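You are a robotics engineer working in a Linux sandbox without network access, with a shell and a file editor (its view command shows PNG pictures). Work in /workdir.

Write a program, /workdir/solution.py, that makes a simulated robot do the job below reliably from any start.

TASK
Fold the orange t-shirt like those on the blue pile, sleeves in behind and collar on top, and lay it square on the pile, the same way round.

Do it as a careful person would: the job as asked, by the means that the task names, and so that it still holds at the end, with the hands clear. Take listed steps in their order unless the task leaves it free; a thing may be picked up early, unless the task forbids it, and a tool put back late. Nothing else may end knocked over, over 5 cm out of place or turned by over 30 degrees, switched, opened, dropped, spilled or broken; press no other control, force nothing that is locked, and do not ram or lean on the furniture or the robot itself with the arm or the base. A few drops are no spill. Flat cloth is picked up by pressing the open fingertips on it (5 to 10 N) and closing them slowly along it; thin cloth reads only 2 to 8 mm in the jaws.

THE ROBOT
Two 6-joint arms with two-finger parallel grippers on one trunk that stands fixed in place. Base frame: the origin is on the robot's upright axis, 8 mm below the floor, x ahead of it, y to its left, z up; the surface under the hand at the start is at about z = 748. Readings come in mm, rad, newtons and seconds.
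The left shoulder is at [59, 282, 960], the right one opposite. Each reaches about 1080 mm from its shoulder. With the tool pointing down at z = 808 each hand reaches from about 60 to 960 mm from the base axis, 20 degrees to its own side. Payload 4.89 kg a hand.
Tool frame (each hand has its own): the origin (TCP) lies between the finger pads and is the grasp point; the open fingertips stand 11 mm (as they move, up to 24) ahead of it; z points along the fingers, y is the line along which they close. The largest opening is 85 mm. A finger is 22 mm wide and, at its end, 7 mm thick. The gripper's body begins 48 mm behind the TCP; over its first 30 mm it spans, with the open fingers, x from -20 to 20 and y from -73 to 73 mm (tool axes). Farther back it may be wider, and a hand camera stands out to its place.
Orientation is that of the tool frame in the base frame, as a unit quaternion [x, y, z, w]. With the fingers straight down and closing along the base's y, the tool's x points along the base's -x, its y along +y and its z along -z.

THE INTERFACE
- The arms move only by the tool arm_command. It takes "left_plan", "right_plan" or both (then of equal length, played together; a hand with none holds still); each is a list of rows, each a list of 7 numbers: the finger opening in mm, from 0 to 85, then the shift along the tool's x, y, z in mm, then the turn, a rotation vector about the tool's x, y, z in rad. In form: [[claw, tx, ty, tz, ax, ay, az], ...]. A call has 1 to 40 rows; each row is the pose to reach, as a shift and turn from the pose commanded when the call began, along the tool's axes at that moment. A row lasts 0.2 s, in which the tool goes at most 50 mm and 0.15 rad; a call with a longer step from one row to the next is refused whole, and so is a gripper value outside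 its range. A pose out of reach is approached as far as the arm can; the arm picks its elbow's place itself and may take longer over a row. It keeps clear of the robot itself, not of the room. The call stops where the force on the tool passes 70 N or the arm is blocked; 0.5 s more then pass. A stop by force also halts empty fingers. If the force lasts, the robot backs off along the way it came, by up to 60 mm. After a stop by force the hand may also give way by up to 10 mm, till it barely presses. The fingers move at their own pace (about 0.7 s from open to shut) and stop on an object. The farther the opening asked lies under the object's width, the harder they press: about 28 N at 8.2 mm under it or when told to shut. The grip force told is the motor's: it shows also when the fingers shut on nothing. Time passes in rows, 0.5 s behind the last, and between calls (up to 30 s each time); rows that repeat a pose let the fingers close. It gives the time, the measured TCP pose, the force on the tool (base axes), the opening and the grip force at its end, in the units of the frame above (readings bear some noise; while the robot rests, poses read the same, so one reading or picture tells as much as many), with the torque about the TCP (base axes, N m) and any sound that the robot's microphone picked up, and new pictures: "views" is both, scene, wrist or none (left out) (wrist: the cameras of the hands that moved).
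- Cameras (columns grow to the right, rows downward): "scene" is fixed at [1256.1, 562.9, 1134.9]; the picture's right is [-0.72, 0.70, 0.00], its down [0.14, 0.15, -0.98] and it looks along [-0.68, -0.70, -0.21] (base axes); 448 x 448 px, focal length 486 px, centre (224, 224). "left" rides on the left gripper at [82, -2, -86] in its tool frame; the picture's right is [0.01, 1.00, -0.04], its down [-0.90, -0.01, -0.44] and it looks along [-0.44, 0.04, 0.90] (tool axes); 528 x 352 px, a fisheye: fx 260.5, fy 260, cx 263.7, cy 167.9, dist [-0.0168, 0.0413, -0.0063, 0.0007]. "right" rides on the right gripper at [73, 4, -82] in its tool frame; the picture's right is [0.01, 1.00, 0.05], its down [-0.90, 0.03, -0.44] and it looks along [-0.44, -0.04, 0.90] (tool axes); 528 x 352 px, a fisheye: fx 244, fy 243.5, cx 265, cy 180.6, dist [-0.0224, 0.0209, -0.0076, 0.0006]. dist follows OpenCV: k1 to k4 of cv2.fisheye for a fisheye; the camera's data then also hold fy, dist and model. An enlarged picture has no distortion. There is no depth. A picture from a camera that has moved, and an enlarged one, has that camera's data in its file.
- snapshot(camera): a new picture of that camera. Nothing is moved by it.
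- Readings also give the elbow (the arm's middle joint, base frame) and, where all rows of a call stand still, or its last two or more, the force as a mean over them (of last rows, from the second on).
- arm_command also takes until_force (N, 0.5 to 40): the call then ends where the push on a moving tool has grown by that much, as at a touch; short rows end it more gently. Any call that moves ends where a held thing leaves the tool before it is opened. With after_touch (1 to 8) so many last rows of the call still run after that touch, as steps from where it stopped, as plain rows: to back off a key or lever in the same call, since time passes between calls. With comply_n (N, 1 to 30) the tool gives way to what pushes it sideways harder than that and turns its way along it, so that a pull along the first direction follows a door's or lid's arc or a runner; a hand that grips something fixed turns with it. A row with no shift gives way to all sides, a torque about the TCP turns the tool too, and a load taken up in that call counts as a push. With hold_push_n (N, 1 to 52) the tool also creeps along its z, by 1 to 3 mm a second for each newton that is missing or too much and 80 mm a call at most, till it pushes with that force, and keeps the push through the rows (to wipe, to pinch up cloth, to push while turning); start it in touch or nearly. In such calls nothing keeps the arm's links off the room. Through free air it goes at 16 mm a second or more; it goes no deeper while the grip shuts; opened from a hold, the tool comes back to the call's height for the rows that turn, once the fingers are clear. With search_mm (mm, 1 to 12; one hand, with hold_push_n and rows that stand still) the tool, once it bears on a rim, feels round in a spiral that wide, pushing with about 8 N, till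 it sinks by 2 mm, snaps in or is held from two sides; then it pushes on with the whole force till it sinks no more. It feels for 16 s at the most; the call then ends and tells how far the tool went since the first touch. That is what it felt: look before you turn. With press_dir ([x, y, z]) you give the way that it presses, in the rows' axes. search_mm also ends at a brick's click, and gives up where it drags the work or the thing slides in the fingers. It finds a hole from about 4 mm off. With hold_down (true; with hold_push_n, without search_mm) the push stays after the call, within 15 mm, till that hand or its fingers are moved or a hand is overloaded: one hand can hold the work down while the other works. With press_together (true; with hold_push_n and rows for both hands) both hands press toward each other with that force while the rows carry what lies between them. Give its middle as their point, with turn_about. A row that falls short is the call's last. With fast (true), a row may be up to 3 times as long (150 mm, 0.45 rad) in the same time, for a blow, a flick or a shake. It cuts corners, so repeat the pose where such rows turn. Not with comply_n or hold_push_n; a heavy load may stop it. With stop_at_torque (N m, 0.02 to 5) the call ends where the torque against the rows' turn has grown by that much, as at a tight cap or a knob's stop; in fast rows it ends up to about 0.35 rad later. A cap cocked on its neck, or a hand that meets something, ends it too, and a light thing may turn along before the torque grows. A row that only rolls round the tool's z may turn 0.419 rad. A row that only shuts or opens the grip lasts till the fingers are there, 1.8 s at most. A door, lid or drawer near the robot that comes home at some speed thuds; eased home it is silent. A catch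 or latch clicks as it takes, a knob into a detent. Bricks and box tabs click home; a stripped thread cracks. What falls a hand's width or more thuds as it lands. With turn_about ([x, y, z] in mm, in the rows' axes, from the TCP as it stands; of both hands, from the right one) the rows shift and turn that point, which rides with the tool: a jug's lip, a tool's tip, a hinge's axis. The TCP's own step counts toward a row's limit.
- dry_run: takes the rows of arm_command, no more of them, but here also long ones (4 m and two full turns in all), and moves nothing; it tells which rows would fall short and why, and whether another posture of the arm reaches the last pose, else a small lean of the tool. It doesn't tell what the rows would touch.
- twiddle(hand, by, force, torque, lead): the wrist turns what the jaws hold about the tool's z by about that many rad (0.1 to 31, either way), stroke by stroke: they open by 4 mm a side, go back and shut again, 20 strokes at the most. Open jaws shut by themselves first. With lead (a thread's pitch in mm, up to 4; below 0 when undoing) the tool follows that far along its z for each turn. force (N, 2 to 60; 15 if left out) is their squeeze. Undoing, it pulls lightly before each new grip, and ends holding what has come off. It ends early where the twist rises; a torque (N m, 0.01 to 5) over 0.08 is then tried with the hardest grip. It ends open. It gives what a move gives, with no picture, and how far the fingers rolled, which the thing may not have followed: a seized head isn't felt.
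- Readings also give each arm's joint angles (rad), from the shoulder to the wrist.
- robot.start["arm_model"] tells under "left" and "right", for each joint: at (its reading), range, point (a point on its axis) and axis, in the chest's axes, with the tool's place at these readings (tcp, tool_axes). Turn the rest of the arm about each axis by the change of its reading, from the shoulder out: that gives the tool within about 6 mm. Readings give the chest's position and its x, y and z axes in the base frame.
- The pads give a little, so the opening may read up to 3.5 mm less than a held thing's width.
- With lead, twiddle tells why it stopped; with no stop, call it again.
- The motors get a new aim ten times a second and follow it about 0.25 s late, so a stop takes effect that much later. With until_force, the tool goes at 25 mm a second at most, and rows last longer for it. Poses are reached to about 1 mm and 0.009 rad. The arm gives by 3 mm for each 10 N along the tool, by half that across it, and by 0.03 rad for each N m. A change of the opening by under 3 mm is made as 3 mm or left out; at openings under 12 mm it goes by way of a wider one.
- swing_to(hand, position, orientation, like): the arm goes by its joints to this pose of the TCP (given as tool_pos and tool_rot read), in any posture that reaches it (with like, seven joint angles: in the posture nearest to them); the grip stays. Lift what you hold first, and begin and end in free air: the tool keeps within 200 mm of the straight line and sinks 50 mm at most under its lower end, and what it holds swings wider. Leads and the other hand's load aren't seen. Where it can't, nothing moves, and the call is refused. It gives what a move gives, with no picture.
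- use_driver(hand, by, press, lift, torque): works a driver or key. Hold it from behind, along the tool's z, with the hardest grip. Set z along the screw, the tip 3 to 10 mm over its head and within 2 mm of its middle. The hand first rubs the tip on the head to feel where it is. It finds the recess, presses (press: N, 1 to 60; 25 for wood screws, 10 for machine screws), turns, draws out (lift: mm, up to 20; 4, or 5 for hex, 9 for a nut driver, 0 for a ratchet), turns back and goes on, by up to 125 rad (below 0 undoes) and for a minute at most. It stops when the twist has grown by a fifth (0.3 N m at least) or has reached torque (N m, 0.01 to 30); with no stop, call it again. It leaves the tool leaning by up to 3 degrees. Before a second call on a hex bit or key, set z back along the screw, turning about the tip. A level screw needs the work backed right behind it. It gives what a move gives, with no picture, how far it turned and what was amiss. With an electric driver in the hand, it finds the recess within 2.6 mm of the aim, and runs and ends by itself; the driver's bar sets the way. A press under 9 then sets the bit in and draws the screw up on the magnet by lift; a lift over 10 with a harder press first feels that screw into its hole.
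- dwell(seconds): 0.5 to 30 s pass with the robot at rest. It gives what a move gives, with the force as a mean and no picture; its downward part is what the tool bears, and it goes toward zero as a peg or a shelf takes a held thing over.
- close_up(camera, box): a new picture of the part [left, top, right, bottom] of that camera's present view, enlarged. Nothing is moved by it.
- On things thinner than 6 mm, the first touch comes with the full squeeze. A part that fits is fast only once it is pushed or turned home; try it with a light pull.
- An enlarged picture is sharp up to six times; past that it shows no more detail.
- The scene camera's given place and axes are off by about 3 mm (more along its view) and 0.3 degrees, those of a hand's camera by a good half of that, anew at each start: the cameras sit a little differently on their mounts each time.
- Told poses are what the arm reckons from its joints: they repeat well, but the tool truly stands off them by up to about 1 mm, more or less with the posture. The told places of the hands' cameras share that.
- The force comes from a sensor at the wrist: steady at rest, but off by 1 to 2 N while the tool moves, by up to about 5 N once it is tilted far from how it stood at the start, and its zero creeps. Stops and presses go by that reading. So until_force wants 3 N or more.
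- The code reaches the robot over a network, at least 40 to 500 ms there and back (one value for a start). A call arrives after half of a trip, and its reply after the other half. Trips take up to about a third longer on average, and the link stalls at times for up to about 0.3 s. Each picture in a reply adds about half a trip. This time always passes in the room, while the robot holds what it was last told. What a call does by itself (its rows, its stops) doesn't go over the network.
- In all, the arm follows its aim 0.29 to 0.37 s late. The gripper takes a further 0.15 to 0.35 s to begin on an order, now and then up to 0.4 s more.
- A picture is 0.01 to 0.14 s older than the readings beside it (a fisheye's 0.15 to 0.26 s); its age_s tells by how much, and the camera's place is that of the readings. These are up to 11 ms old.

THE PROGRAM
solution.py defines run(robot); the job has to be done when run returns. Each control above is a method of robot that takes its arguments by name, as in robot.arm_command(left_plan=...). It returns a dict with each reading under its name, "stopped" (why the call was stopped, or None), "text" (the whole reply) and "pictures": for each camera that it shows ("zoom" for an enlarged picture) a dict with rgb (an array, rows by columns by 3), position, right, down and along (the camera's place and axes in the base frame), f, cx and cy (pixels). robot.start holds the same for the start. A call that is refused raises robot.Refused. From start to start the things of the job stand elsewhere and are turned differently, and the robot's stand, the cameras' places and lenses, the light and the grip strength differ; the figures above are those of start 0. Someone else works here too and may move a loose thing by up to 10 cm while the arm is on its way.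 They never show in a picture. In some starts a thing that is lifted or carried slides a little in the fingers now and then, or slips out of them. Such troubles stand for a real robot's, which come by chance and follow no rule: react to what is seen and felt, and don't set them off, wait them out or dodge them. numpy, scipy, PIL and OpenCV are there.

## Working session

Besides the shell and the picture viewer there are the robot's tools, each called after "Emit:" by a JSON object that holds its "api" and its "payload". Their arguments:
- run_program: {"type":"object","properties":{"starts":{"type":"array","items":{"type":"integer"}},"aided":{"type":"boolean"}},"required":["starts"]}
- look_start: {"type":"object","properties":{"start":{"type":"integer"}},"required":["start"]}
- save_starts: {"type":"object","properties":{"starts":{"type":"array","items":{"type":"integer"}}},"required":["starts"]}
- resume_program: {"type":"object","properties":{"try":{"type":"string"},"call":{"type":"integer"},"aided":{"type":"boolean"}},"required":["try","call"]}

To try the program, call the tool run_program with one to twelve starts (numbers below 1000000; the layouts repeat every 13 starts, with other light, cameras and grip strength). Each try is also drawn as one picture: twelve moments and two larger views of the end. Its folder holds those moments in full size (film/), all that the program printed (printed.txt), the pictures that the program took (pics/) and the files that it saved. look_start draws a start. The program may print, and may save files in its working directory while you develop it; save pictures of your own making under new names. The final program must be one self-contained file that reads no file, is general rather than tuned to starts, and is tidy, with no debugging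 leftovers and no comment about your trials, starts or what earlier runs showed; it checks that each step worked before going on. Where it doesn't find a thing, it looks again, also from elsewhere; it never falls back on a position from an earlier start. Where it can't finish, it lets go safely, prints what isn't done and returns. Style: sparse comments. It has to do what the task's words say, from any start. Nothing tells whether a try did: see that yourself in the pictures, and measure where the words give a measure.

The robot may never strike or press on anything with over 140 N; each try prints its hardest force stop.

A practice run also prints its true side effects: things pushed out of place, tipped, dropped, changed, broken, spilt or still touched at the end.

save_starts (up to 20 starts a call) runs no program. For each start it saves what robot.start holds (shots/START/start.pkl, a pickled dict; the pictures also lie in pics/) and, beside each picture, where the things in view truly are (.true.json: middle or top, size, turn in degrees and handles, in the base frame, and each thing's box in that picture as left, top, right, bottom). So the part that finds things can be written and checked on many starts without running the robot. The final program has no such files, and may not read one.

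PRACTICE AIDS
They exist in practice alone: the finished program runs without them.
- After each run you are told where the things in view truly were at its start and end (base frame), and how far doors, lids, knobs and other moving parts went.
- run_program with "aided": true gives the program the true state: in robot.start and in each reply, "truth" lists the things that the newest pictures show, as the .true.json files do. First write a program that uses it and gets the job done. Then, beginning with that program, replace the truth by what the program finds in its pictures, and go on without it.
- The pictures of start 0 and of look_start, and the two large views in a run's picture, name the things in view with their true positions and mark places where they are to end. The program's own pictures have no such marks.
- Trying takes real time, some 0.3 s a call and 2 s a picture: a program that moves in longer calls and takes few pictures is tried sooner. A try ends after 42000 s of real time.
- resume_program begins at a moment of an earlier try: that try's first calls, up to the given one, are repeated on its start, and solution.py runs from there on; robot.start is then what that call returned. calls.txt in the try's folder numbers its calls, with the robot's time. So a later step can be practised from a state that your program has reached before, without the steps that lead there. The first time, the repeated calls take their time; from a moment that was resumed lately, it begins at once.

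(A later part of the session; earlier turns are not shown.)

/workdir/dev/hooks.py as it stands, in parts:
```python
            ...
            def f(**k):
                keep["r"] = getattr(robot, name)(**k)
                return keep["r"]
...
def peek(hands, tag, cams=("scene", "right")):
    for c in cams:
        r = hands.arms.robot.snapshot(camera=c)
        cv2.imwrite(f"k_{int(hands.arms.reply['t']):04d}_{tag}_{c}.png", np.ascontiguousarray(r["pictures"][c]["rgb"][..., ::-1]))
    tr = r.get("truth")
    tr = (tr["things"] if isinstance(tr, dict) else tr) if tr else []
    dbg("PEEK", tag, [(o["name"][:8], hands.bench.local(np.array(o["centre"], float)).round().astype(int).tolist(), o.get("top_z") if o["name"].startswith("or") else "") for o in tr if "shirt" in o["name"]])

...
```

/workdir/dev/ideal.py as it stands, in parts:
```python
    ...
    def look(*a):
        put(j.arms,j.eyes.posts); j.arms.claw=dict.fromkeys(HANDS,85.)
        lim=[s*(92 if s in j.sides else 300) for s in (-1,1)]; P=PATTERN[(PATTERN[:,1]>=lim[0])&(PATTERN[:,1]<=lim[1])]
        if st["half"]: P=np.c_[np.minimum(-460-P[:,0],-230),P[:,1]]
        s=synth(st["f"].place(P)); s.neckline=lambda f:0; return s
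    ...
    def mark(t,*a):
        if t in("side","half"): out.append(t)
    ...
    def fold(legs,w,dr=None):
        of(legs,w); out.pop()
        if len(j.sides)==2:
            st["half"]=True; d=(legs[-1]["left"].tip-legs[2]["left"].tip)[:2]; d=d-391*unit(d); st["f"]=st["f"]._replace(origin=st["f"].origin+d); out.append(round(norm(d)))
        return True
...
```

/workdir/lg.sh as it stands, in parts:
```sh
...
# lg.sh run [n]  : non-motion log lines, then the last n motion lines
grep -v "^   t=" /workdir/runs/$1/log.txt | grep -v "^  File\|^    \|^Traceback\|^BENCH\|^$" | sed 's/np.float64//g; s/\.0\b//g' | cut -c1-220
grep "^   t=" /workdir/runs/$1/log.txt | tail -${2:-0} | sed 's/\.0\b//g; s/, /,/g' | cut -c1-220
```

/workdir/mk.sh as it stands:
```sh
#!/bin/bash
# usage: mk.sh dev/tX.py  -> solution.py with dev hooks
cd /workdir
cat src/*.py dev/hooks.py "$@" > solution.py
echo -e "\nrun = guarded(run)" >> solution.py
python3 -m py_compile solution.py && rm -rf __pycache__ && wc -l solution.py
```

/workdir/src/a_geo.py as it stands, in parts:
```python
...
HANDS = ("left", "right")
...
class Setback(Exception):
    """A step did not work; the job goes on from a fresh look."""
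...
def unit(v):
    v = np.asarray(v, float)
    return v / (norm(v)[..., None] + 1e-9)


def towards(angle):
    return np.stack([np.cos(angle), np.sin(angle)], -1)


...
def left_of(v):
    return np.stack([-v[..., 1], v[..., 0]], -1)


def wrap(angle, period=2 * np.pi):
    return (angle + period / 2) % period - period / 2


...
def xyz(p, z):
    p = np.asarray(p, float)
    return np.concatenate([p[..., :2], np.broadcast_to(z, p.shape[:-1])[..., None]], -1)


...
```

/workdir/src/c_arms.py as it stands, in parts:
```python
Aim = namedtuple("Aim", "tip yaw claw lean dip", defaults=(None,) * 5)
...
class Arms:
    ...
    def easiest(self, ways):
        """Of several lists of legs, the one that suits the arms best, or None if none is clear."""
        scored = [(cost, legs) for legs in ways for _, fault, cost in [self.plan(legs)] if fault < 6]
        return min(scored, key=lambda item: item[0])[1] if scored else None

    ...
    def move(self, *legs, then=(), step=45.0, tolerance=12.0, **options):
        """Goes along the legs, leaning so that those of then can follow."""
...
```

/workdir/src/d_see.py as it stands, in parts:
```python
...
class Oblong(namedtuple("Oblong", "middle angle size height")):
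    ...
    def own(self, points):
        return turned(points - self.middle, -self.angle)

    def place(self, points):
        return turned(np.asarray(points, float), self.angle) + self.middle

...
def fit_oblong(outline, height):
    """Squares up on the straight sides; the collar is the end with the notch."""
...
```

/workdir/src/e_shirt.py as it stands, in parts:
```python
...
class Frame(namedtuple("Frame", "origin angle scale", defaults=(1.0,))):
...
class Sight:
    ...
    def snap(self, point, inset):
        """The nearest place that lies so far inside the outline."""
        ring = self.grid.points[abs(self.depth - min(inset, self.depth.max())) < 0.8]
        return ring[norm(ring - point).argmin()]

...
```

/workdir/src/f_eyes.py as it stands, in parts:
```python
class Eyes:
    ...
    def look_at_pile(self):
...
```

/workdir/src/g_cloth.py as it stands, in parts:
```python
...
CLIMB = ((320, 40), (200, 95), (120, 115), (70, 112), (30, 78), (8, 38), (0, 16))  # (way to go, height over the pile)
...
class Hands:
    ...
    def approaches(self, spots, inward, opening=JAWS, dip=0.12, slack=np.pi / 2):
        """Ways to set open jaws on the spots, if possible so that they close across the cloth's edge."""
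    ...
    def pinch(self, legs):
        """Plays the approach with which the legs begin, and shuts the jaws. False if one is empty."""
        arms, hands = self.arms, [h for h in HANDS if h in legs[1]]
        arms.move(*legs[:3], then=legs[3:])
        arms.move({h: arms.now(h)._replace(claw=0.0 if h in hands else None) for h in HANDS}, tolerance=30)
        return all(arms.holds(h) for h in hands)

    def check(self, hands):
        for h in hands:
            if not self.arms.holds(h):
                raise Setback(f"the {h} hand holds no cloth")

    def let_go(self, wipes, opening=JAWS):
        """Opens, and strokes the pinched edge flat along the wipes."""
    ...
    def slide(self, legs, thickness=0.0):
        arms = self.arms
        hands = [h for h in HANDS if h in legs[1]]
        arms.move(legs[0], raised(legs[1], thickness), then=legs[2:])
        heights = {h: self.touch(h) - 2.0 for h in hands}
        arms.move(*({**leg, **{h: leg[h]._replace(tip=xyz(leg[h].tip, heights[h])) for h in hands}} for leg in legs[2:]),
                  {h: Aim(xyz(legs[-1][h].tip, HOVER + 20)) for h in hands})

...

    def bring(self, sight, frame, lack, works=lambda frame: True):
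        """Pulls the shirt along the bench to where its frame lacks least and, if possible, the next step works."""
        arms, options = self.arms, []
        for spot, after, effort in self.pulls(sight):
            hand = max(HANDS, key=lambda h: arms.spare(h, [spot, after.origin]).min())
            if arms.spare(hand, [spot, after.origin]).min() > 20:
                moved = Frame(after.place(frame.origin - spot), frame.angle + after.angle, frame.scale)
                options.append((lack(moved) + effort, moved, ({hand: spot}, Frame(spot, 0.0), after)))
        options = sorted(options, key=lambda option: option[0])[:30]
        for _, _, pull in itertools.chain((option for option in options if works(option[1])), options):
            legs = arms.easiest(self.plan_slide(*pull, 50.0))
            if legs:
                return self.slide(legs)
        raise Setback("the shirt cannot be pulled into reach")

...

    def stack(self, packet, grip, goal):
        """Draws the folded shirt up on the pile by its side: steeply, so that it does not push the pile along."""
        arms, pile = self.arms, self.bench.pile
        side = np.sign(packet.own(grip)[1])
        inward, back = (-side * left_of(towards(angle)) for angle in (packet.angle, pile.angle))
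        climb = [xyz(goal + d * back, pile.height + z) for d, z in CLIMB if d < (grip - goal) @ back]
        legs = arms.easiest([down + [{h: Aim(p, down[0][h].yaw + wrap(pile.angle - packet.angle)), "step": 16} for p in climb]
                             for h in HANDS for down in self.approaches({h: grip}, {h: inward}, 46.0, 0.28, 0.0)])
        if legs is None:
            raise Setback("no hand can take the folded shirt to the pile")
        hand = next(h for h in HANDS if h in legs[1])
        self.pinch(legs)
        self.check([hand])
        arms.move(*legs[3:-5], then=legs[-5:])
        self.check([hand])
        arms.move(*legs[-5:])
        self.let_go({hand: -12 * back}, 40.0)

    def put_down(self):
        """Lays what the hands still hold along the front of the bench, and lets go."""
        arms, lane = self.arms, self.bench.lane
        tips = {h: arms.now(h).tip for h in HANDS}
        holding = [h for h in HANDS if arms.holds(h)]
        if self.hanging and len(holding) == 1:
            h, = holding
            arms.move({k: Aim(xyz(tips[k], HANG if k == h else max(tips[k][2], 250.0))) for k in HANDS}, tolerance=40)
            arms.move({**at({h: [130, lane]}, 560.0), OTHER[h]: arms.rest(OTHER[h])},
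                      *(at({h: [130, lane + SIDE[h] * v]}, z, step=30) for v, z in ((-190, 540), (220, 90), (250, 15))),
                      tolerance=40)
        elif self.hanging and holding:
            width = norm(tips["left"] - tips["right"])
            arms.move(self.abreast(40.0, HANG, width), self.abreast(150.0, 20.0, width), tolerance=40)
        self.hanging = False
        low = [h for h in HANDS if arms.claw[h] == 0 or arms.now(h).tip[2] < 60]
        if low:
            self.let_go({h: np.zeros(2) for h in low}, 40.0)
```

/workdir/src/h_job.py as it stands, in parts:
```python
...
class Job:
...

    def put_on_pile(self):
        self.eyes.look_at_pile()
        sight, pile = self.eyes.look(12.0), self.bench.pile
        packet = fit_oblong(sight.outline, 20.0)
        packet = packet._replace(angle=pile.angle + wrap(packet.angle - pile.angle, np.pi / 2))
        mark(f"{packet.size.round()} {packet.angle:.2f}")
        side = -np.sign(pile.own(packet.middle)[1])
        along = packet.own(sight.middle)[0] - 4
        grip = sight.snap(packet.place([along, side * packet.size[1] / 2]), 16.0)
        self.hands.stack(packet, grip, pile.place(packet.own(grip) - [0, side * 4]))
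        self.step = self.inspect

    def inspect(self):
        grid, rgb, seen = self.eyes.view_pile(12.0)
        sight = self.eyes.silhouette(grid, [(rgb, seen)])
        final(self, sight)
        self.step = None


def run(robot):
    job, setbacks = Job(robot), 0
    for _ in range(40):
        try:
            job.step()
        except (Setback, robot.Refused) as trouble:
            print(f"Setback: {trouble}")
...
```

```bash
cd /workdir && cat src/f_eyes.py && cat dev/policy.py dev/lib.py dev/looks.py dev/mont.py
```

```text
class Eyes:
    def __init__(self, robot, arms, bench):
        self.robot, self.arms, self.bench = robot, arms, bench
        self.posts = {}

    def picture(self, hand, wide=None, points=None):
        """A hand camera's picture or, given its wide one, an enlargement that holds the points."""
        if wide is None:
            pic = self.robot.snapshot(camera=hand)["pictures"][hand]
        else:
            px = project(wide, self.bench.world(points))
            frame = np.array(wide["rgb"].shape[1::-1])
            half = np.clip(np.ptp(px, axis=0).max() / 2 + 10, 30, frame.min() / 2)
            middle = np.clip((px.max(0) + px.min(0)) / 2, half, frame - half)
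            box = [int(round(c)) for c in (*(middle - half), *(middle + half))]
            pic = self.robot.close_up(camera=hand, box=box)["pictures"]["zoom"]
        tcp, rot = self.arms.measured(hand)
        return {**pic, "tcp": tcp, "axes": rot.as_matrix(), "opening": self.arms.opening(hand)}

    def post(self, hand, wish, far):
        """The reachable place nearest to the wish from which the camera sees the bench as far as u = far."""
        shifts = np.array(list(itertools.product(range(-360, 121, 30), range(-300, 301, 50), [0])), float)
        for tip in wish + shifts[np.argsort(norm(shifts))]:
            pitch = 0.0
            for _ in range(4):
                eye = tip[[0, 2]] + turned(np.array([-80.0, 108.0]), pitch)
                pitch = max(0.0, np.arctan2(far - eye[0], eye[1]) - 0.53)
            if self.arms.shape(hand, tip, 0.0, [pitch, 0.0])[1] == 0:
                return Aim(tip, 0.0, 85.0, np.array([pitch, 0.0]))
        raise Setback("there is no place to look from")

    def overview(self, grid):
        pics = [self.picture(h) for h in HANDS]
        return pics, [self.bench.from_above(pic, grid, 0.0) for pic in pics]

    def patches(self, views, sign):
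        """The orange (sign 1) or blue (sign -1) patch in each view."""
        grid = self.bench.grid
        top = (grid.points[..., 0] > 8) & (grid.points[..., 0] < 560)
        return [patch(sign * blur(warmth(rgb), 1), seen & top, grid.cell, 0.4) for rgb, seen in views]

    def common(self, masks):
        both = np.all(masks, 0)
        mask = both if both.sum() * self.bench.grid.cell ** 2 > 8000 else max(masks, key=np.sum)
        return mask if mask.sum() * self.bench.grid.cell ** 2 > 8000 else None

    def find_bench(self):
        arms, bench, grid = self.arms, self.bench, self.bench.grid
        floor = Grid((250, -700), (1150, 700), 2.5)
        arms.move({h: Aim(xyz(arms.now(h).tip, max(arms.now(h).tip[2], 330.0))) for h in HANDS}, tolerance=40)
        for x, pitch, yaw in ((500, 0.25, 0.0), (440, 0.1, 0.4), (520, 0.4, -0.4)):
            bench.origin, bench.angle = np.array([0.0, 0.0, bench.origin[2]]), 0.0
            arms.move({h: Aim(np.array([x, 160 * SIDE[h], 540.0]), yaw, 85.0, pitch * towards(yaw)) for h in HANDS},
                      tolerance=40)
            pics, views = self.overview(floor)
            edge = find_edge(views, floor)
            if edge is None:
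                continue
            bench.origin, bench.angle = xyz(edge[1] * towards(edge[0]), bench.origin[2]), edge[0]
            views = [bench.from_above(pic, grid, 25.0) for pic in pics]
            shirt, pile = (self.common(self.patches(views, sign)) for sign in (1, -1))
            if shirt is not None and pile is not None:
                break
        else:
            raise Setback("the bench with the orange shirt and the blue pile is not to be seen")
        shift = np.array([0.0, grid.points[shirt][:, 1].mean()])
        bench.origin = bench.world(xyz(shift, 0.0))
        bench.pile = fit_oblong(grid.outline(pile) - shift, 55.0)
        bench.end = bench.pile.middle[1] + 225 * np.sign(bench.pile.middle[1])
        self.posts = {h: self.post(h, np.array([40.0, 150 * SIDE[h], 530.0]), 560) for h in HANDS}
        self.feel_bench(self.scan()[1])
        arms.move(self.posts)
        edge = find_edge(self.overview(grid)[1], grid)
        if edge and abs(edge[1]) < 40:
            bench.origin, bench.angle = bench.world(xyz(edge[1] * towards(edge[0]), 0.0)), bench.angle + edge[0]
        self.look_at_pile()
        self.feel_pile()
        self.look_at_pile()

    def feel(self, hand, spot, high, low):
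        arms, yaw = self.arms, self.arms.ahead(hand, spot)
        arms.move({hand: Aim(xyz(spot, high + 90), yaw, 0.0), OTHER[hand]: arms.rest(OTHER[hand])},
                  {hand: Aim(xyz(spot, high))})
        if arms.move({hand: Aim(xyz(spot, low), lean=arms.now(hand).lean)}, step=2.5, tolerance=60, until_force=3.0):
            raise Setback("nothing was felt under the hand")
        height = arms.now(hand).tip[2]
        arms.move({hand: Aim(xyz(spot, high + 110))})
        return height

    def feel_bench(self, shirt):
        arms, bench, grid = self.arms, self.bench, self.bench.grid
        bare = np.minimum.reduce([bench.room - 20, -grid.depth(shirt), 1.5 * grid.points[..., 0]])
        heights = {}
        for h in HANDS:
            merit = np.minimum(bare, 70) + 0.3 * np.minimum(arms.spare(h, grid.points), 140) - 0.05 * norm(grid.points)
            heights[h] = self.feel(h, grid.points.reshape(-1, 2)[merit.argmax()], 35.0, -50.0)
        mean = np.mean(list(heights.values()))
        bench.origin = bench.origin + mean * UP
        arms.bias = {h: heights[h] - mean for h in HANDS}
        self.posts = {h: self.post(h, np.array([40.0, 150 * SIDE[h], 530.0]), 560) for h in HANDS}

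    def pile_hand(self):
        return max(HANDS, key=lambda h: self.arms.spare(h, self.bench.pile.place([90, 0])))

    def feel_pile(self):
        bench = self.bench
        bench.pile = bench.pile._replace(height=self.feel(self.pile_hand(), bench.pile.middle, 110.0, 5.0))

    def scan(self):
        """Looks from both posts, brings the map of the bench up to date and finds the orange patch."""
        bench, grid = self.bench, self.bench.grid
        self.arms.move(self.posts, tolerance=25)
        pics, views = self.overview(grid)
        oranges, blues = self.patches(views, 1), self.patches(views, -1)
        if self.common(oranges) is None:
            raise Setback("the orange shirt is not to be seen on the bench")
        clear = (grid.depth(np.any(oranges + blues, 0)) < -22) & (grid.points[..., 0] > 14)
        clear &= ndimage.binary_erosion(views[0][1] & views[1][1], iterations=5)
        found = [find_clutter(rgb, clear, grid.cell) for rgb, _ in views]
        bench.clutter = np.where(clear, ndimage.binary_opening(np.all(found, 0), iterations=6), bench.clutter)
        bench.map_obstacles()
        return pics, np.any(oranges, 0)

    def look(self, height=5.0):
        bench = self.bench
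        pics, rough = self.scan()
        rim = bench.grid.outline(bench.grid.depth(rough) > -60)
        grid = Grid((-10, rim[:, 1].mean() - 400), (610, rim[:, 1].mean() + 400), 1.0)
        self.robot.dwell(seconds=2.5)  # lets the exposure follow
        return self.silhouette(grid, [bench.from_above(self.picture(h, wide, xyz(rim, 0.0)), grid, height)
                                      for h, wide in zip(HANDS, pics)])

    def glance(self, middle):
        """What the cameras see of the cloth round that place from where the hands are at work."""
        grid = Grid(middle - 190, middle + 190, 1.0)
        return self.silhouette(grid, [self.bench.from_above(self.picture(h), grid, 6.0) for h in HANDS])

    @staticmethod
    def silhouette(grid, views):
        depth = 0.0
        for rgb, seen in views:
            mask = cloth_mask(rgb, seen & (grid.points[..., 0] > 6))
            blinded = ~mask & (blur(rgb.min(-1), 2) > 243)
            depth = depth + seen * np.where(blinded, 0.15, 1.0) * np.clip(grid.depth(mask), -30, 30)
        mask = largest(depth > 0)
        if mask.sum() < 8000:
            raise Setback("the orange shirt is not to be seen")
        return Sight(grid, mask, views)

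    def view_pile(self, lift):
        pile, hand = self.bench.pile, self.pile_hand()
        self.arms.move({hand: self.post(hand, xyz(pile.middle + [10, 0], 400.0), pile.middle[0] + 230),
                        OTHER[hand]: self.arms.rest(OTHER[hand])})
        grid = Grid(pile.middle - 260, pile.middle + 260, 1.0)
        self.robot.dwell(seconds=1.5)
        return grid, *self.bench.from_above(self.picture(hand), grid, pile.height + lift)

    def look_at_pile(self):
        bench = self.bench
        for _ in range(3):
            grid, rgb, seen = self.view_pile(-5.0)
            mask = patch(-blur(warmth(rgb), 1), seen & (grid.points[..., 0] > 0), grid.cell, 0.5)
            if mask.sum() < 8000:
                raise Setback("the blue pile is not to be seen")
            before, bench.pile = bench.pile, fit_oblong(grid.outline(mask), bench.pile.height)
            bench.map_obstacles()
            if norm(bench.pile.middle - before.middle) < 35:
                break
exec(open('/workdir/dev/lib.py').read())
import time,traceback
out=[]
def mark(t,*a): out.append(t.strip())
Hands.touch=lambda s,h: 3.0
for name in ("swivel","slide","lay_out","fold","stack"):
    def w(name,f): 
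        def g(s,*a,**k): out.append(name); return f(s,*a,**k)
        return g
    setattr(Hands,name,w(name,getattr(Hands,name)))
def mockjob(n):
    b,arms,eyes=mock(n); j=Job(arms.robot); j.bench,j.arms,j.eyes,j.hands=b,arms,eyes,Hands(arms,b); return j
for f in looks(sys.argv[1]):
    s,L=relook(f); j=mockjob(int(f.split("start")[1].split("/")[0])%13); j.eyes.look=lambda *a:s; j.heap_turned=L["n"]>12
    j.bench.clutter=ndimage.binary_opening(j.bench.clutter,iterations=6); j.bench.map_obstacles()
    out[:]=[f[23:-4]]; t=time.time()
    try: j.spread()
    except Exception as e: out.append(repr(e)+str([t.name for t in traceback.extract_tb(e.__traceback__)[2:]]))
    print(*out,round(time.time()-t))
import glob, pickle, sys
exec("".join(open(f).read() for f in sorted(glob.glob("/workdir/src/*.py"))))
class Dummy:
    def __init__(s):
        s.start = {"left_tool_pos": [653, 282, 1068], "right_tool_pos": [653, -282, 1068], "left_tool_rot": [0, 1, 0, 0], "right_tool_rot": [0, 1, 0, 0], "left_opening": 85, "right_opening": 85}
def load(f):
    d = pickle.load(open(f if f.startswith("/") else "/workdir/runs/" + f, "rb"))
    if isinstance(d, dict) and "pic" in d: d["pic"].setdefault("opening", 85.0)
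    return d
def put(arms, aims):
    for h, a in aims.items():
        arms.sent[h] = arms.pose(h, np.array(a[0], float), a[1], np.array(a[3], float))
PILES = {0:(751,-605,779,-101),1:(591,-539,766,-130),2:(956,-51,774,-57),3:(846,-297,776,-77),4:(742,-498,777,-95),5:(679,-598,772,-103),6:(714,-375,773,-98),7:(834,-314,780,-82),8:(866,-331,764,-78),9:(900,49,766,-58),10:(763,-537,780,-100),11:(739,-555,761,-92),12:(745,-614,767,-99)}
sys.path.insert(0, '/workdir/dev')
from mont import mont
from PIL import Image
def draw(rgb, grid, items, label="", px=400):
    im = np.clip(rgb, 0, 255).astype(np.uint8)[::-1, ::-1].copy()
    H, W = im.shape[:2]
    def P(p):
        q = (np.asarray(p)[:2] - grid.low) / grid.cell
        return int(W - 1 - q[1]), int(H - 1 - q[0])
    for pts, col, r, *txt in items:
        for k, p in enumerate(np.atleast_2d(pts)):
            if len(p) < 2: continue
            cv2.circle(im, P(p), r, col, -1)
            if txt: cv2.putText(im, txt[0][k], (P(p)[0] + 5, P(p)[1]), 0, 0.7, col, 2)
    s = px / max(H, W)
    im = cv2.resize(im, None, fx=s, fy=s, interpolation=cv2.INTER_AREA)
    for k, l in enumerate(label.split("\n")):
        cv2.putText(im, l, (3, 13 + 14 * k), 0, 0.45, (0, 0, 0), 3); cv2.putText(im, l, (3, 13 + 14 * k), 0, 0.45, (255, 255, 0), 1)
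    return Image.fromarray(im)
def setup(run):
    d = load(run + "/bench.pkl"); b = Bench()
    b.origin, b.angle, b.end, b.clutter, b.pile = d["origin"], d["angle"], d.get("end") or d["pile"][0][1] - 225, d["clutter"], Oblong(*d["pile"])
    b.map_obstacles(); arms = Arms(Dummy(), b); put(arms, d["posts"])
    return b, arms
def explain(arms, legs):
    pts, fault, cost = arms.plan(legs); print("fault", round(fault, 1), "cost", round(cost, 1))
    for p in pts:
        r = [arms.postures(h, p[h])[1:] for h in HANDS]
        o = arms.overlap(*[x[0].reshape(-1, 3).astype(np.float32) for x in r])[0, 0]
        if o + r[0][1] + r[1][1] > 1: print("  ", *[f"{h[0]} {p[h].tip.round()} y={p[h].yaw:.1f} {p[h].lean.round(2)} f={x[1][0]:.0f}" for h, x in zip(HANDS, r)], "ov", round(o))
BASES = {0:(-691,487,-524,-336),1:(-843,-9,-289,-641),2:(-319,479,-744,-245),3:(-437,466,-587,-360),4:(-573,465,-489,-370),5:(-664,445,-448,-367),6:(-567,316,-450,-516),7:(-485,435,-577,-400),8:(-455,503,-605,-323),9:(-331,359,-749,-370),10:(-679,418,-512,-405),11:(-538,545,-479,-293),12:(-644,523,-502,-305)}
class Mock(Dummy):
    def arm_command(s, **k):
        r = dict(s.arms.reply, stopped=None, text=""); s.rows = getattr(s, "rows", 0) + 3 + max(len(k.get(h + "_plan", [])) for h in HANDS)
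        for h in HANDS:
            p, q = s.arms.sent[h]
            if h + "_plan" in k:
                row = k[h + "_plan"][-1]; p, q = p + q.apply(row[1:4]), q * Rot.from_rotvec(row[4:]); r[h + "_opening"] = max(row[0], 3)
            r[h + "_tool_pos"], r[h + "_tool_rot"], r[h + "_ft_force"] = p, q.as_quat(), [0, 0, 0]
        return r
def mock(n):
    fs = [f for f in sorted(glob.glob("/workdir/runs/*/bench.pkl")) if int(f.split("start")[1].split("/")[0]) % 13 == n]
    if fs: b, _ = setup(fs[-1].split("/")[-2])
    else:
        l, r = np.array(BASES[n], float).reshape(2, 2); b = Bench(); b.angle = np.pi / 2 - bearing(l - r)
        b.origin = xyz(BASE["left"][:2] - turned(l, b.angle), 748.0); b.pile = Oblong(np.array([195., -380]), 0.0, np.array([221., 183]), 40.0); b.end = -605.
        b.clutter = (norm(b.grid.points - [90, 370]) < 28) | (norm(b.grid.points - [210, 340]) < 28) | (norm(b.grid.points - [210, 520]) < 90); b.map_obstacles()
    robot = Mock(); arms = robot.arms = Arms(robot, b); eyes = Eyes(robot, arms, b)
    eyes.posts = {h: eyes.post(h, np.array([40.0, 150 * SIDE[h], 530.0]), 560) for h in HANDS}; put(arms, eyes.posts)
    return b, arms, eyes
def synth(loop):
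    g = Grid((-10, -450), (610, 450), 1.0); return Sight(g, filled(g, loop) & (g.points[..., 0] > 6))
def sight(run, n=-1):
    L = load(sorted(glob.glob(f"/workdir/runs/{run}/look*.pkl"))[n])
    return Sight(Grid(L["low"], L["low"] + np.array(L["mask"].shape) - 0.5, 1.0), L["mask"])
def rescan(run, upto=None):
    b, arms = setup(run); eyes = Eyes(None, arms, b); arms.move = lambda *a, **k: True
    for f in sorted(glob.glob(f"/workdir/runs/{run}/look*.pkl"))[:upto]:
        n = load(f)["n"]; ps = {h: load(glob.glob(f"/workdir/runs/{run}/p{n - 3 + k:03d}_*")[0])["pic"] for k, h in enumerate(HANDS)}
        eyes.picture = lambda h: ps[h]; eyes.scan()
    return b, ps
def mapim(b, ps, label, px=600):
    im = np.mean([b.from_above(p, b.grid, 0.0)[0] * (0.5 + 0.5 * b.from_above(p, b.grid, 0.0)[1][..., None]) for p in ps.values()], 0)
    im[b.clutter & ~ndimage.binary_erosion(b.clutter, iterations=2)] = (255, 0, 0)
    return draw(im, b.grid, [], label, px)
def relook(f, z=5.0):
    L = load(f); d = f.rsplit("/", 1)[0]; g = Grid(L["low"], L["low"] + np.array(L["mask"].shape) - 0.5, 1.0)
    ds = [load(glob.glob(f"{d}/p{L['n'] - k:03d}_*")[0]) for k in (1, 0)]
    b = Bench(); b.origin, b.angle = ds[0]["origin"], ds[0]["angle"]
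    return Eyes.silhouette(g, [b.from_above(x["pic"], g, z) for x in ds]), L
def looks(pat): return sorted(glob.glob(f"/workdir/runs/{pat}.pkl"))
# usage: looks.py cols px 'runpat' [first last]  -> pics/m.png  (each look: picture, outline, fit, truth, marks)
exec(open("/workdir/dev/lib.py").read())
import os
def get(f):
    L = pickle.load(open(f, "rb")); d = os.path.dirname(f)
    grid = Grid(L["low"], L["low"] + np.array(L["mask"].shape) - 0.5, 1.0)
    return L, Sight(grid, L["mask"]), [load(glob.glob(f"{d}/p{L['n'] - k:03d}_*")[0]) for k in (0, 1, 2)]
def tile(f, px, extra=None):
    L, s, ds = get(f)
    b = Bench(); b.origin, b.angle = ds[0]["origin"], ds[0]["angle"]
    c = (s.outline.max(0) + s.outline.min(0)) / 2; r = max(np.ptp(s.outline, axis=0).max() / 2 + 30, 170)
    g = Grid(c - r, c + r, 1.0)
    rgb, seen = b.from_above(ds[0]["pic"], g, 5.0)
    rgb = np.where(seen[..., None], rgb, b.from_above(ds[2]["pic"], g, 5.0)[0])
    items = [(s.outline[::2], (255, 0, 255), 1)]
    label = f"{f.split('/')[-2]} {L['n']} t={L['t']:.0f} A={s.area / 1000:.0f} c={c.round().astype(int).tolist()}"
    m = f.replace("look", "mark")
    if extra:
        it, tx = extra(L, s, f); items += it; label += "\n" + tx
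    elif os.path.exists(m):
        it, tx = pickle.load(open(m, "rb")); items += it; label += "\n" + tx
    if L["truth"] is not None: items.append((L["truth"], (0, 0, 255), 4, "HhSsN"))
    return draw(rgb, g, items, label, px)
if __name__ == "__main__":
    fs = []
    sl = slice(*[None if a == "-" else int(a) for a in sys.argv[4:6]]) if len(sys.argv) > 4 else slice(None)
    for pat in sys.argv[3].split(","):
        for d in sorted(glob.glob("/workdir/runs/" + pat), key=lambda d: int(d.split("start")[-1])):
            fs += sorted(glob.glob(d + "/look*.pkl"))[sl]
    mont([tile(f, int(sys.argv[2])) for f in fs], "/workdir/pics/m.png", int(sys.argv[1]))
import sys
from PIL import Image, ImageDraw
def mont(files,out,cols=3,h=None,rot=False):
    ims=[Image.open(f).convert('RGB') if isinstance(f,str) else f for f in files]
    if rot: ims=[i.rotate(180) for i in ims]
    if h: ims=[i.resize((int(i.width*h/i.height),h)) for i in ims]
    w=max(i.width for i in ims);hh=max(i.height for i in ims)
    rows=(len(ims)+cols-1)//cols
    W=Image.new('RGB',(w*min(cols,len(ims)),hh*rows))
    for k,i in enumerate(ims):
        W.paste(i,(w*(k%cols),hh*(k//cols)))
        if isinstance(files[k],str): ImageDraw.Draw(W).text((w*(k%cols)+3,hh*(k//cols)+3),'/'.join(files[k].split('/')[-3::2]),fill=(255,255,0))
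    W.save(out)
if __name__=='__main__':
    mont(sys.argv[3:],'pics/m.png',int(sys.argv[1]),int(sys.argv[2]) or None)
```

View /workdir/pics/m.png

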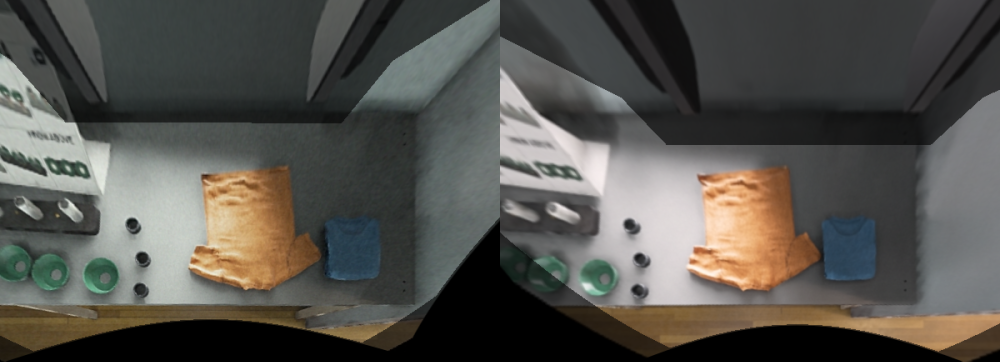

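```bash
cd /workdir && sed -i 's/if len(j.sides)==2:/if dr:/' dev/ideal.py && sed -i 's/def mark(t,\*a):\n/&/' dev/ideal.py && timeout 560 python3 dev/ideal.py 2>&1 | sed 's/np.float64//g' | cut -c1-260
```

```text
0 52.0 [-19. 119.]-0 side [-25. -31.]-0 side [ 24. -40.]-0 half 269 stack 5
1 20.0 side [-16. -48.]0 side [ 30. -70.]0 half 299 stack 5
2 54.0 side side half 209 stack 3
3 38.0 side [ -7. 123.]-4 side [36. 98.]-4 half 179 stack 6
4 48.0 side [-16. -20.]0 side [ 28. -43.]0 half 179 stack 5
5 14.0 side side half 179 stack 2
6 14.0 side side half 164 stack 3
7 4.0 side [-14. 117.]-5 side [31. 96.]-5 half 179 stack 5
8 58.0 side [-12. 175.]7 side [ 34. 155.]7 half 179 stack 5
9 46.0 side [-16. -22.]0 side [ 29. -44.]0 half 239 stack 5
10 74.0 side [-10. -98.]8 side [  36. -118.]8 half 284 stack Setback('no hand can take the folded shirt to the pile')['put_on_pile', 'g', 'stack'] 4
11 14.0 side side half 164 stack 2
12 14.0 side [-7. 99.]-4 side [36. 74.]-4 half 194 stack 4
```

```bash
cd /workdir && python3 - <<'E'
import re
p='src/g_cloth.py'; s=open(p).read()
a=s.index("    def stack(self"); b=s.index("    def put_down")
s=s[:a]+'''    def plan_stack(self, packet, grip, goal):
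        """The legs that draw the folded shirt up on the pile by its side: steeply, so as not to push the pile along."""
        pile, side, spot = self.bench.pile, np.sign(grip[1]), packet.place(grip)
        inward, back = (-side * left_of(towards(angle)) for angle in (packet.angle, pile.angle))
        climb = [xyz(goal + d * back, pile.height + z) for d, z in CLIMB if d < (spot - goal) @ back]
        turn = wrap(pile.angle - packet.angle)
        return self.arms.easiest([down + [{h: Aim(p, down[0][h].yaw + turn), "step": 16} for p in climb] for h in HANDS
                                  for down in self.approaches({h: spot}, {h: inward}, 46.0, 0.28, 0.0)])

    def stack(self, legs):
        arms, hand = self.arms, next(h for h in HANDS if h in legs[1])
        self.pinch(legs)
        self.check([hand])
        arms.move(*legs[3:-5], then=legs[-5:])
        self.check([hand])
        arms.move(*legs[-5:])
        self.let_go({hand: 12 * unit((legs[-1][hand].tip - legs[-3][hand].tip)[:2])}, 40.0)

'''+s[b:]
open(p,'w').write(s)
p='src/h_job.py'; s=open(p).read()
a=s.index("    def put_on_pile(self"); b=s.index("    def inspect")
s=s[:a]+'''    def put_on_pile(self):
        self.eyes.look_at_pile()
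        hands, sight, pile = self.hands, self.eyes.look(12.0), self.bench.pile
        packet = fit_oblong(sight.outline, 20.0)
        frame = Frame(packet.middle, pile.angle + wrap(packet.angle - pile.angle, np.pi / 2))
        size = np.ptp(frame.own(sight.outline), axis=0)
        mark(f"{size.round()} {frame.angle:.2f}"); peek(hands, "packet", ("scene",))
        side = -np.sign(pile.own(frame.origin)[1])
        grip = frame.own(sight.snap(frame.place([frame.own(sight.middle)[0] - 4, side * size[1] / 2]), 16.0))

        def lack(f):
            along, across = abs(pile.own(f.origin))
            return max(0, along - 25) + 2 * max(0, 290 - across) + 300 * max(0, abs(wrap(f.angle - pile.angle)) - 0.1)

        def plan(f):
            return lack(f) < 40 and hands.plan_stack(f, grip, pile.place(grip - [0, side * 4]))

        legs = plan(frame)
        if not legs:
            mark("bring")
            return hands.bring(sight, frame, lack, plan, 25.0)
        hands.stack(legs)
        self.step = self.inspect

'''+s[b:]
open(p,'w').write(s)
p='src/g_cloth.py'; s=open(p).read()
s=s.replace("def bring(self, sight, frame, lack, works=lambda frame: True):","def bring(self, sight, frame, lack, works, thickness=0.0):")
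s=s.replace('''            if legs:
                return self.slide(legs)
        raise Setback("the shirt cannot be pulled into reach")''','''            if legs:
                return self.slide(legs, thickness)
        raise Setback("the shirt cannot be pulled into reach")''')
open(p,'w').write(s)
E
sed -i 's/^def mark(t,\*a): out.append(t.strip())/&\ndef peek(*a): pass/' dev/policy.py
timeout 560 python3 dev/ideal.py 2>&1 | sed 's/np.float64//g' | cut -c1-260; ./mk.sh
```

```text
0 52.0 [-19. 119.]-0 side [-25. -31.]-0 side [ 24. -40.]-0 half 269 [-185.    4.]-0 stack 5
1 20.0 side [-16. -48.]0 side [ 30. -70.]0 half 299 [-196.  -59.]0 stack 6
2 54.0 side side half 209 stack 3
3 38.0 side [ -7. 123.]-4 side [36. 98.]-4 half 179 stack 5
4 48.0 side [-16. -20.]0 side [ 28. -43.]0 half 179 stack 5
5 14.0 side side half 179 stack 2
6 14.0 side side half 164 stack 3
7 4.0 side [-14. 117.]-5 side [31. 96.]-5 half 179 stack 5
8 58.0 side [-12. 175.]7 side [ 34. 155.]7 half 179 stack 5
9 46.0 side [-16. -22.]0 side [ 29. -44.]0 half 239 stack 5
10 74.0 side [-10. -98.]8 side [  36. -118.]8 half 284 [-168.  -58.]8 stack 5
11 14.0 side side half 164 stack 3
12 14.0 side [-7. 99.]-4 side [36. 74.]-4 half 194 stack 4
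1387 solution.py
```

Emit:
{"api": "run_program", "payload": {"starts": [0,1,2,3,4,5,7,8,9,10], "aided": true}}

```text
start 0: the program ran to its end; ended at 610 s after 266 calls; force stops 0; side effects: none; picture: runs/032_start0/film.png
truly, at the start (base frame, mm): orange t-shirt middle [906.0, -282.0, 774.0], its own corners (two of the hem, then the upper outer ends) [[920.0, -295.0, 749.0], [911.0, -229.0, 749.0], [904.0, -187.0, 753.0], [938.0, -375.0, 749.0]], the middle of its top edge [950.0, -176.0, 749.0], 24% lying open; shade ring middle [767.0, 145.0, 757.0], turned 34.0 degrees; enamel shade middle [840.0, 265.0, 761.0], turned -52.0 degrees; shade ring middle [874.0, 114.0, 757.0], turned -17.0 degrees; enamel shade middle [890.0, 436.0, 761.0], turned -10.0 degrees; shade ring middle [999.0, 124.0, 757.0], turned -46.0 degrees; folded blue t-shirt middle [751.0, -605.0, 779.0], turned -101.0 degrees
truly, at the end (base frame, mm): orange t-shirt middle [758.0, -589.0, 798.0], its own corners (two of the hem, then the upper outer ends) [[807.0, -562.0, 831.0], [908.0, -637.0, 750.0], [735.0, -555.0, 810.0], [762.0, -501.0, 799.0]], the middle of its top edge [669.0, -553.0, 799.0], 40% lying open; folded blue t-shirt middle [751.0, -605.0, 779.0], turned -101.0 degrees; folded blue t-shirt middle [760.0, -614.0, 758.0], turned -104.0 degrees
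Setback: a pose is out of reach
Setback: the orange shirt is not to be seen
FINAL far/left [41. 51.] near/right [30. 17.] size [286. 248.] turn -171

start 1: the program ran to its end; ended at 452 s after 178 calls; force stops 0; side effects: none; picture: runs/032_start1/film.png
truly, at the start (base frame, mm): orange t-shirt middle [824.0, -247.0, 760.0], its own corners (two of the hem, then the upper outer ends) [[830.0, -265.0, 736.0], [852.0, -202.0, 736.0], [864.0, -162.0, 740.0], [811.0, -345.0, 736.0]], the middle of its top edge [910.0, -172.0, 736.0], 24% lying open; folded blue t-shirt middle [591.0, -539.0, 766.0], turned -130.0 degrees; folded blue t-shirt middle [594.0, -552.0, 745.0], turned -133.0 degrees
truly, at the end (base frame, mm): orange t-shirt middle [595.0, -554.0, 790.0], its own corners (two of the hem, then the upper outer ends) [[696.0, -591.0, 783.0], [621.0, -654.0, 788.0], [644.0, -567.0, 781.0], [624.0, -451.0, 788.0]], the middle of its top edge [668.0, -643.0, 776.0], 28% lying open; folded blue t-shirt middle [591.0, -539.0, 766.0], turned -130.0 degrees; folded blue t-shirt middle [594.0, -552.0, 745.0], turned -133.0 degrees
FINAL far/left [29.  8.] near/right [-23.  26.] size [216. 212.] turn -6

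start 2: the program ran to its end; ended at 941 s after 418 calls; force stops 0; side effects: none; picture: runs/032_start2/film.png
truly, at the start (base frame, mm): orange t-shirt middle [771.0, 229.0, 768.0], its own corners (two of the hem, then the upper outer ends) [[789.0, 233.0, 744.0], [730.0, 263.0, 744.0], [692.0, 282.0, 748.0], [866.0, 203.0, 743.0]], the middle of its top edge [708.0, 326.0, 744.0], 24% lying open; shade ring middle [449.0, 487.0, 751.0], turned 21.0 degrees; shade ring middle [575.0, 554.0, 751.0], turned 86.0 degrees; enamel shade middle [468.0, 665.0, 756.0], turned 78.0 degrees; shade ring middle [629.0, 621.0, 751.0], turned 16.0 degrees; enamel shade middle [348.0, 791.0, 756.0], turned -4.0 degrees
truly, at the end (base frame, mm): orange t-shirt middle [845.0, 222.0, 748.0], its own corners (two of the hem, then the upper outer ends) [[1076.0, 336.0, 758.0], [1062.0, 129.0, 754.0], [727.0, 221.0, 753.0], [728.0, 325.0, 757.0]], the middle of its top edge [644.0, 204.0, 744.0], 73% lying open; folded blue t-shirt middle [956.0, -51.0, 774.0], turned -57.0 degrees; folded blue t-shirt middle [969.0, -52.0, 752.0], turned -60.0 degrees
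Setback: the right hand holds no cloth
Setback: a pose is out of reach

start 3: the program ran to its end; ended at 364 s after 169 calls; force stops 0; side effects: none; picture: runs/032_start3/film.png
truly, at the start (base frame, mm): orange t-shirt middle [759.0, 43.0, 773.0], its own corners (two of the hem, then the upper outer ends) [[778.0, 43.0, 748.0], [728.0, 87.0, 748.0], [695.0, 114.0, 752.0], [845.0, -5.0, 748.0]], the middle of its top edge [722.0, 152.0, 748.0], 24% lying open; shade ring middle [687.0, 388.0, 756.0], turned -22.0 degrees; shade ring middle [565.0, 413.0, 756.0], turned 20.0 degrees; folded blue t-shirt middle [845.0, -293.0, 778.0], turned -78.0 degrees; folded blue t-shirt middle [857.0, -299.0, 757.0], turned -81.0 degrees
truly, at the end (base frame, mm): orange t-shirt middle [831.0, -247.0, 792.0], its own corners (two of the hem, then the upper outer ends) [[860.0, -101.0, 760.0], [859.0, -128.0, 757.0], [884.0, -300.0, 789.0], [787.0, -214.0, 791.0]], the middle of its top edge [932.0, -265.0, 797.0], 36% lying open; shade ring middle [565.0, 413.0, 756.0], turned 20.0 degrees; folded blue t-shirt middle [845.0, -293.0, 778.0], turned -78.0 degrees; folded blue t-shirt middle [857.0, -299.0, 757.0], turned -81.0 degrees; enamel shade middle [648.0, 552.0, 760.0], turned 16.0 degrees; shade ring middle [687.0, 388.0, 756.0], turned -22.0 degrees
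FINAL far/left [  5. 118.] near/right [ 8. 22.] size [293. 237.] turn -55

start 4: the program ran to its end; ended at 335 s after 150 calls; force stops 0; side effects: none; picture: runs/032_start4/film.png
truly, at the start (base frame, mm): orange t-shirt middle [850.0, -173.0, 771.0], its own corners (two of the hem, then the upper outer ends) [[869.0, -177.0, 747.0], [829.0, -124.0, 747.0], [803.0, -90.0, 751.0], [924.0, -239.0, 746.0]], the middle of its top edge [838.0, -58.0, 747.0], 24% lying open; shade ring middle [703.0, 231.0, 754.0], turned 40.0 degrees; shade ring middle [776.0, 200.0, 754.0], turned -41.0 degrees; folded blue t-shirt middle [742.0, -498.0, 777.0], turned -95.0 degrees; folded blue t-shirt middle [752.0, -506.0, 755.0], turned -97.0 degrees; enamel shade middle [780.0, 347.0, 758.0], turned 40.0 degrees; shade ring middle [888.0, 196.0, 754.0], turned -14.0 degrees
truly, at the end (base frame, mm): orange t-shirt middle [738.0, -502.0, 801.0], its own corners (two of the hem, then the upper outer ends) [[828.0, -483.0, 799.0], [817.0, -566.0, 795.0], [784.0, -482.0, 796.0], [691.0, -406.0, 795.0]], the middle of its top edge [845.0, -521.0, 789.0], 29% lying open; folded blue t-shirt middle [742.0, -498.0, 777.0], turned -95.0 degrees; folded blue t-shirt middle [752.0, -506.0, 755.0], turned -97.0 degrees
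FINAL far/left [ 9. 17.] near/right [-13.  22.] size [213. 219.] turn -2

start 5: the program ran to its end; ended at 350 s after 150 calls; force stops 0; side effects: none; picture: runs/032_start5/film.png
truly, at the start (base frame, mm): orange t-shirt middle [846.0, -219.0, 767.0], its own corners (two of the hem, then the upper outer ends) [[856.0, -235.0, 742.0], [865.0, -169.0, 743.0], [870.0, -127.0, 747.0], [853.0, -317.0, 742.0]], the middle of its top edge [917.0, -128.0, 743.0], 24% lying open; shade ring middle [749.0, 100.0, 750.0], turned -4.0 degrees; folded blue t-shirt middle [679.0, -598.0, 772.0], turned -103.0 degrees; folded blue t-shirt middle [688.0, -608.0, 751.0], turned -106.0 degrees
truly, at the end (base frame, mm): orange t-shirt middle [660.0, -588.0, 797.0], its own corners (two of the hem, then the upper outer ends) [[741.0, -573.0, 799.0], [726.0, -645.0, 788.0], [673.0, -604.0, 788.0], [673.0, -517.0, 794.0]], the middle of its top edge [760.0, -631.0, 784.0], 26% lying open; folded blue t-shirt middle [679.0, -598.0, 772.0], turned -103.0 degrees; folded blue t-shirt middle [688.0, -608.0, 751.0], turned -106.0 degrees
FINAL far/left [-6. 12.] near/right [13.  4.] size [215. 197.] turn 8

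start 7: the program ran to its end; ended at 466 s after 168 calls; force stops 0; side effects: none; picture: runs/032_start7/film.png
truly, at the start (base frame, mm): orange t-shirt middle [786.0, 75.0, 775.0], its own corners (two of the hem, then the upper outer ends) [[804.0, 70.0, 750.0], [767.0, 125.0, 750.0], [742.0, 159.0, 754.0], [857.0, 6.0, 750.0]], the middle of its top edge [778.0, 190.0, 750.0], 24% lying open; shade ring middle [721.0, 385.0, 758.0], turned 4.0 degrees; shade ring middle [641.0, 442.0, 758.0], turned -38.0 degrees; shade ring middle [827.0, 419.0, 758.0], turned 1.0 degrees; enamel shade middle [697.0, 543.0, 762.0], turned 50.0 degrees; folded blue t-shirt middle [834.0, -314.0, 780.0], turned -82.0 degrees
truly, at the end (base frame, mm): orange t-shirt middle [815.0, -322.0, 803.0], its own corners (two of the hem, then the upper outer ends) [[895.0, -278.0, 802.0], [920.0, -358.0, 797.0], [843.0, -326.0, 795.0], [743.0, -236.0, 800.0]], the middle of its top edge [929.0, -307.0, 792.0], 29% lying open; folded blue t-shirt middle [834.0, -314.0, 780.0], turned -82.0 degrees; shade ring middle [641.0, 442.0, 758.0], turned -38.0 degrees; folded blue t-shirt middle [845.0, -321.0, 759.0], turned -85.0 degrees; enamel shade middle [697.0, 543.0, 762.0], turned 50.0 degrees
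FINAL far/left [ 3. 27.] near/right [ 8. 19.] size [217. 235.] turn 9

start 8: the program ran to its end; ended at 423 s after 172 calls; force stops 0; side effects: none; picture: runs/032_start8/film.png
truly, at the start (base frame, mm): orange t-shirt middle [782.0, -23.0, 759.0], its own corners (two of the hem, then the upper outer ends) [[798.0, -33.0, 734.0], [774.0, 30.0, 735.0], [758.0, 69.0, 739.0], [835.0, -106.0, 734.0]], the middle of its top edge [800.0, 90.0, 735.0], 24% lying open; shade ring middle [622.0, 357.0, 742.0], turned 18.0 degrees; shade ring middle [708.0, 350.0, 742.0], turned -30.0 degrees; enamel shade middle [617.0, 502.0, 746.0], turned 47.0 degrees; shade ring middle [804.0, 399.0, 742.0], turned -23.0 degrees; folded blue t-shirt middle [866.0, -331.0, 764.0], turned -78.0 degrees; folded blue t-shirt middle [878.0, -336.0, 743.0], turned -81.0 degrees; enamel shade middle [618.0, 684.0, 746.0], turned -31.0 degrees; light bar middle [780.0, 670.0, 772.0], turned -74.0 degrees
truly, at the end (base frame, mm): orange t-shirt middle [849.0, -335.0, 789.0], its own corners (two of the hem, then the upper outer ends) [[924.0, -285.0, 786.0], [946.0, -367.0, 776.0], [843.0, -383.0, 784.0], [815.0, -284.0, 783.0]], the middle of its top edge [962.0, -323.0, 776.0], 26% lying open; folded blue t-shirt middle [866.0, -331.0, 764.0], turned -78.0 degrees; enamel shade middle [617.0, 502.0, 746.0], turned 47.0 degrees; shade ring middle [622.0, 357.0, 742.0], turned 18.0 degrees; folded blue t-shirt middle [878.0, -336.0, 743.0], turned -81.0 degrees
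FINAL far/left [7. 2.] near/right [0. 8.] size [224. 198.] turn 3

start 9: the program ran to its end; ended at 598 s after 246 calls; force stops 0; side effects: none; picture: runs/032_start9/film.png
truly, at the start (base frame, mm): orange t-shirt middle [767.0, 367.0, 761.0], its own corners (two of the hem, then the upper outer ends) [[786.0, 367.0, 736.0], [734.0, 408.0, 736.0], [700.0, 434.0, 740.0], [856.0, 323.0, 736.0]], the middle of its top edge [725.0, 474.0, 736.0], 24% lying open; shade ring middle [439.0, 594.0, 744.0], turned -26.0 degrees; shade ring middle [506.0, 643.0, 744.0], turned 59.0 degrees; enamel shade middle [376.0, 749.0, 748.0], turned 24.0 degrees; shade ring middle [564.0, 694.0, 744.0], turned 1.0 degrees; folded blue t-shirt middle [900.0, 49.0, 766.0], turned -58.0 degrees
truly, at the end (base frame, mm): orange t-shirt middle [887.0, 37.0, 791.0], its own corners (two of the hem, then the upper outer ends) [[935.0, 95.0, 785.0], [972.0, 44.0, 786.0], [890.0, 56.0, 781.0], [903.0, 82.0, 793.0]], the middle of its top edge [982.0, 108.0, 779.0], 29% lying open; folded blue t-shirt middle [900.0, 48.0, 766.0], turned -58.0 degrees; folded blue t-shirt middle [913.0, 47.0, 745.0], turned -61.0 degrees
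FINAL far/left [8. 7.] near/right [ 7. 24.] size [231. 209.] turn 3

start 10: the program ran to its end; ended at 330 s after 149 calls; force stops 0; side effects: none; picture: runs/032_start10/film.png
truly, at the start (base frame, mm): orange t-shirt middle [835.0, -235.0, 774.0], its own corners (two of the hem, then the upper outer ends) [[853.0, -242.0, 750.0], [819.0, -184.0, 750.0], [797.0, -148.0, 754.0], [902.0, -308.0, 749.0]], the middle of its top edge [834.0, -120.0, 750.0], 24% lying open; shade ring middle [776.0, 228.0, 757.0], turned -3.0 degrees; shade ring middle [865.0, 158.0, 757.0], turned -7.0 degrees; folded blue t-shirt middle [763.0, -537.0, 780.0], turned -100.0 degrees; folded blue t-shirt middle [772.0, -547.0, 758.0], turned -103.0 degrees; enamel shade middle [858.0, 334.0, 762.0], turned -4.0 degrees
truly, at the end (base frame, mm): orange t-shirt middle [736.0, -561.0, 792.0], its own corners (two of the hem, then the upper outer ends) [[840.0, -445.0, 778.0], [822.0, -632.0, 801.0], [781.0, -557.0, 801.0], [689.0, -488.0, 795.0]], the middle of its top edge [849.0, -592.0, 792.0], 36% lying open; folded blue t-shirt middle [763.0, -537.0, 780.0], turned -100.0 degrees; folded blue t-shirt middle [772.0, -547.0, 758.0], turned -103.0 degrees
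Setback: a pose is out of reach
FINAL far/left [-1. 27.] near/right [19. 43.] size [263. 220.] turn 95
```

```bash
cd /workdir && python3 dev/mont.py 5 320 $(for n in 0 1 3 4 5 7 8 9 10; do echo runs/032_start$n/final.png; done) && echo ok
```

```text
ok
```

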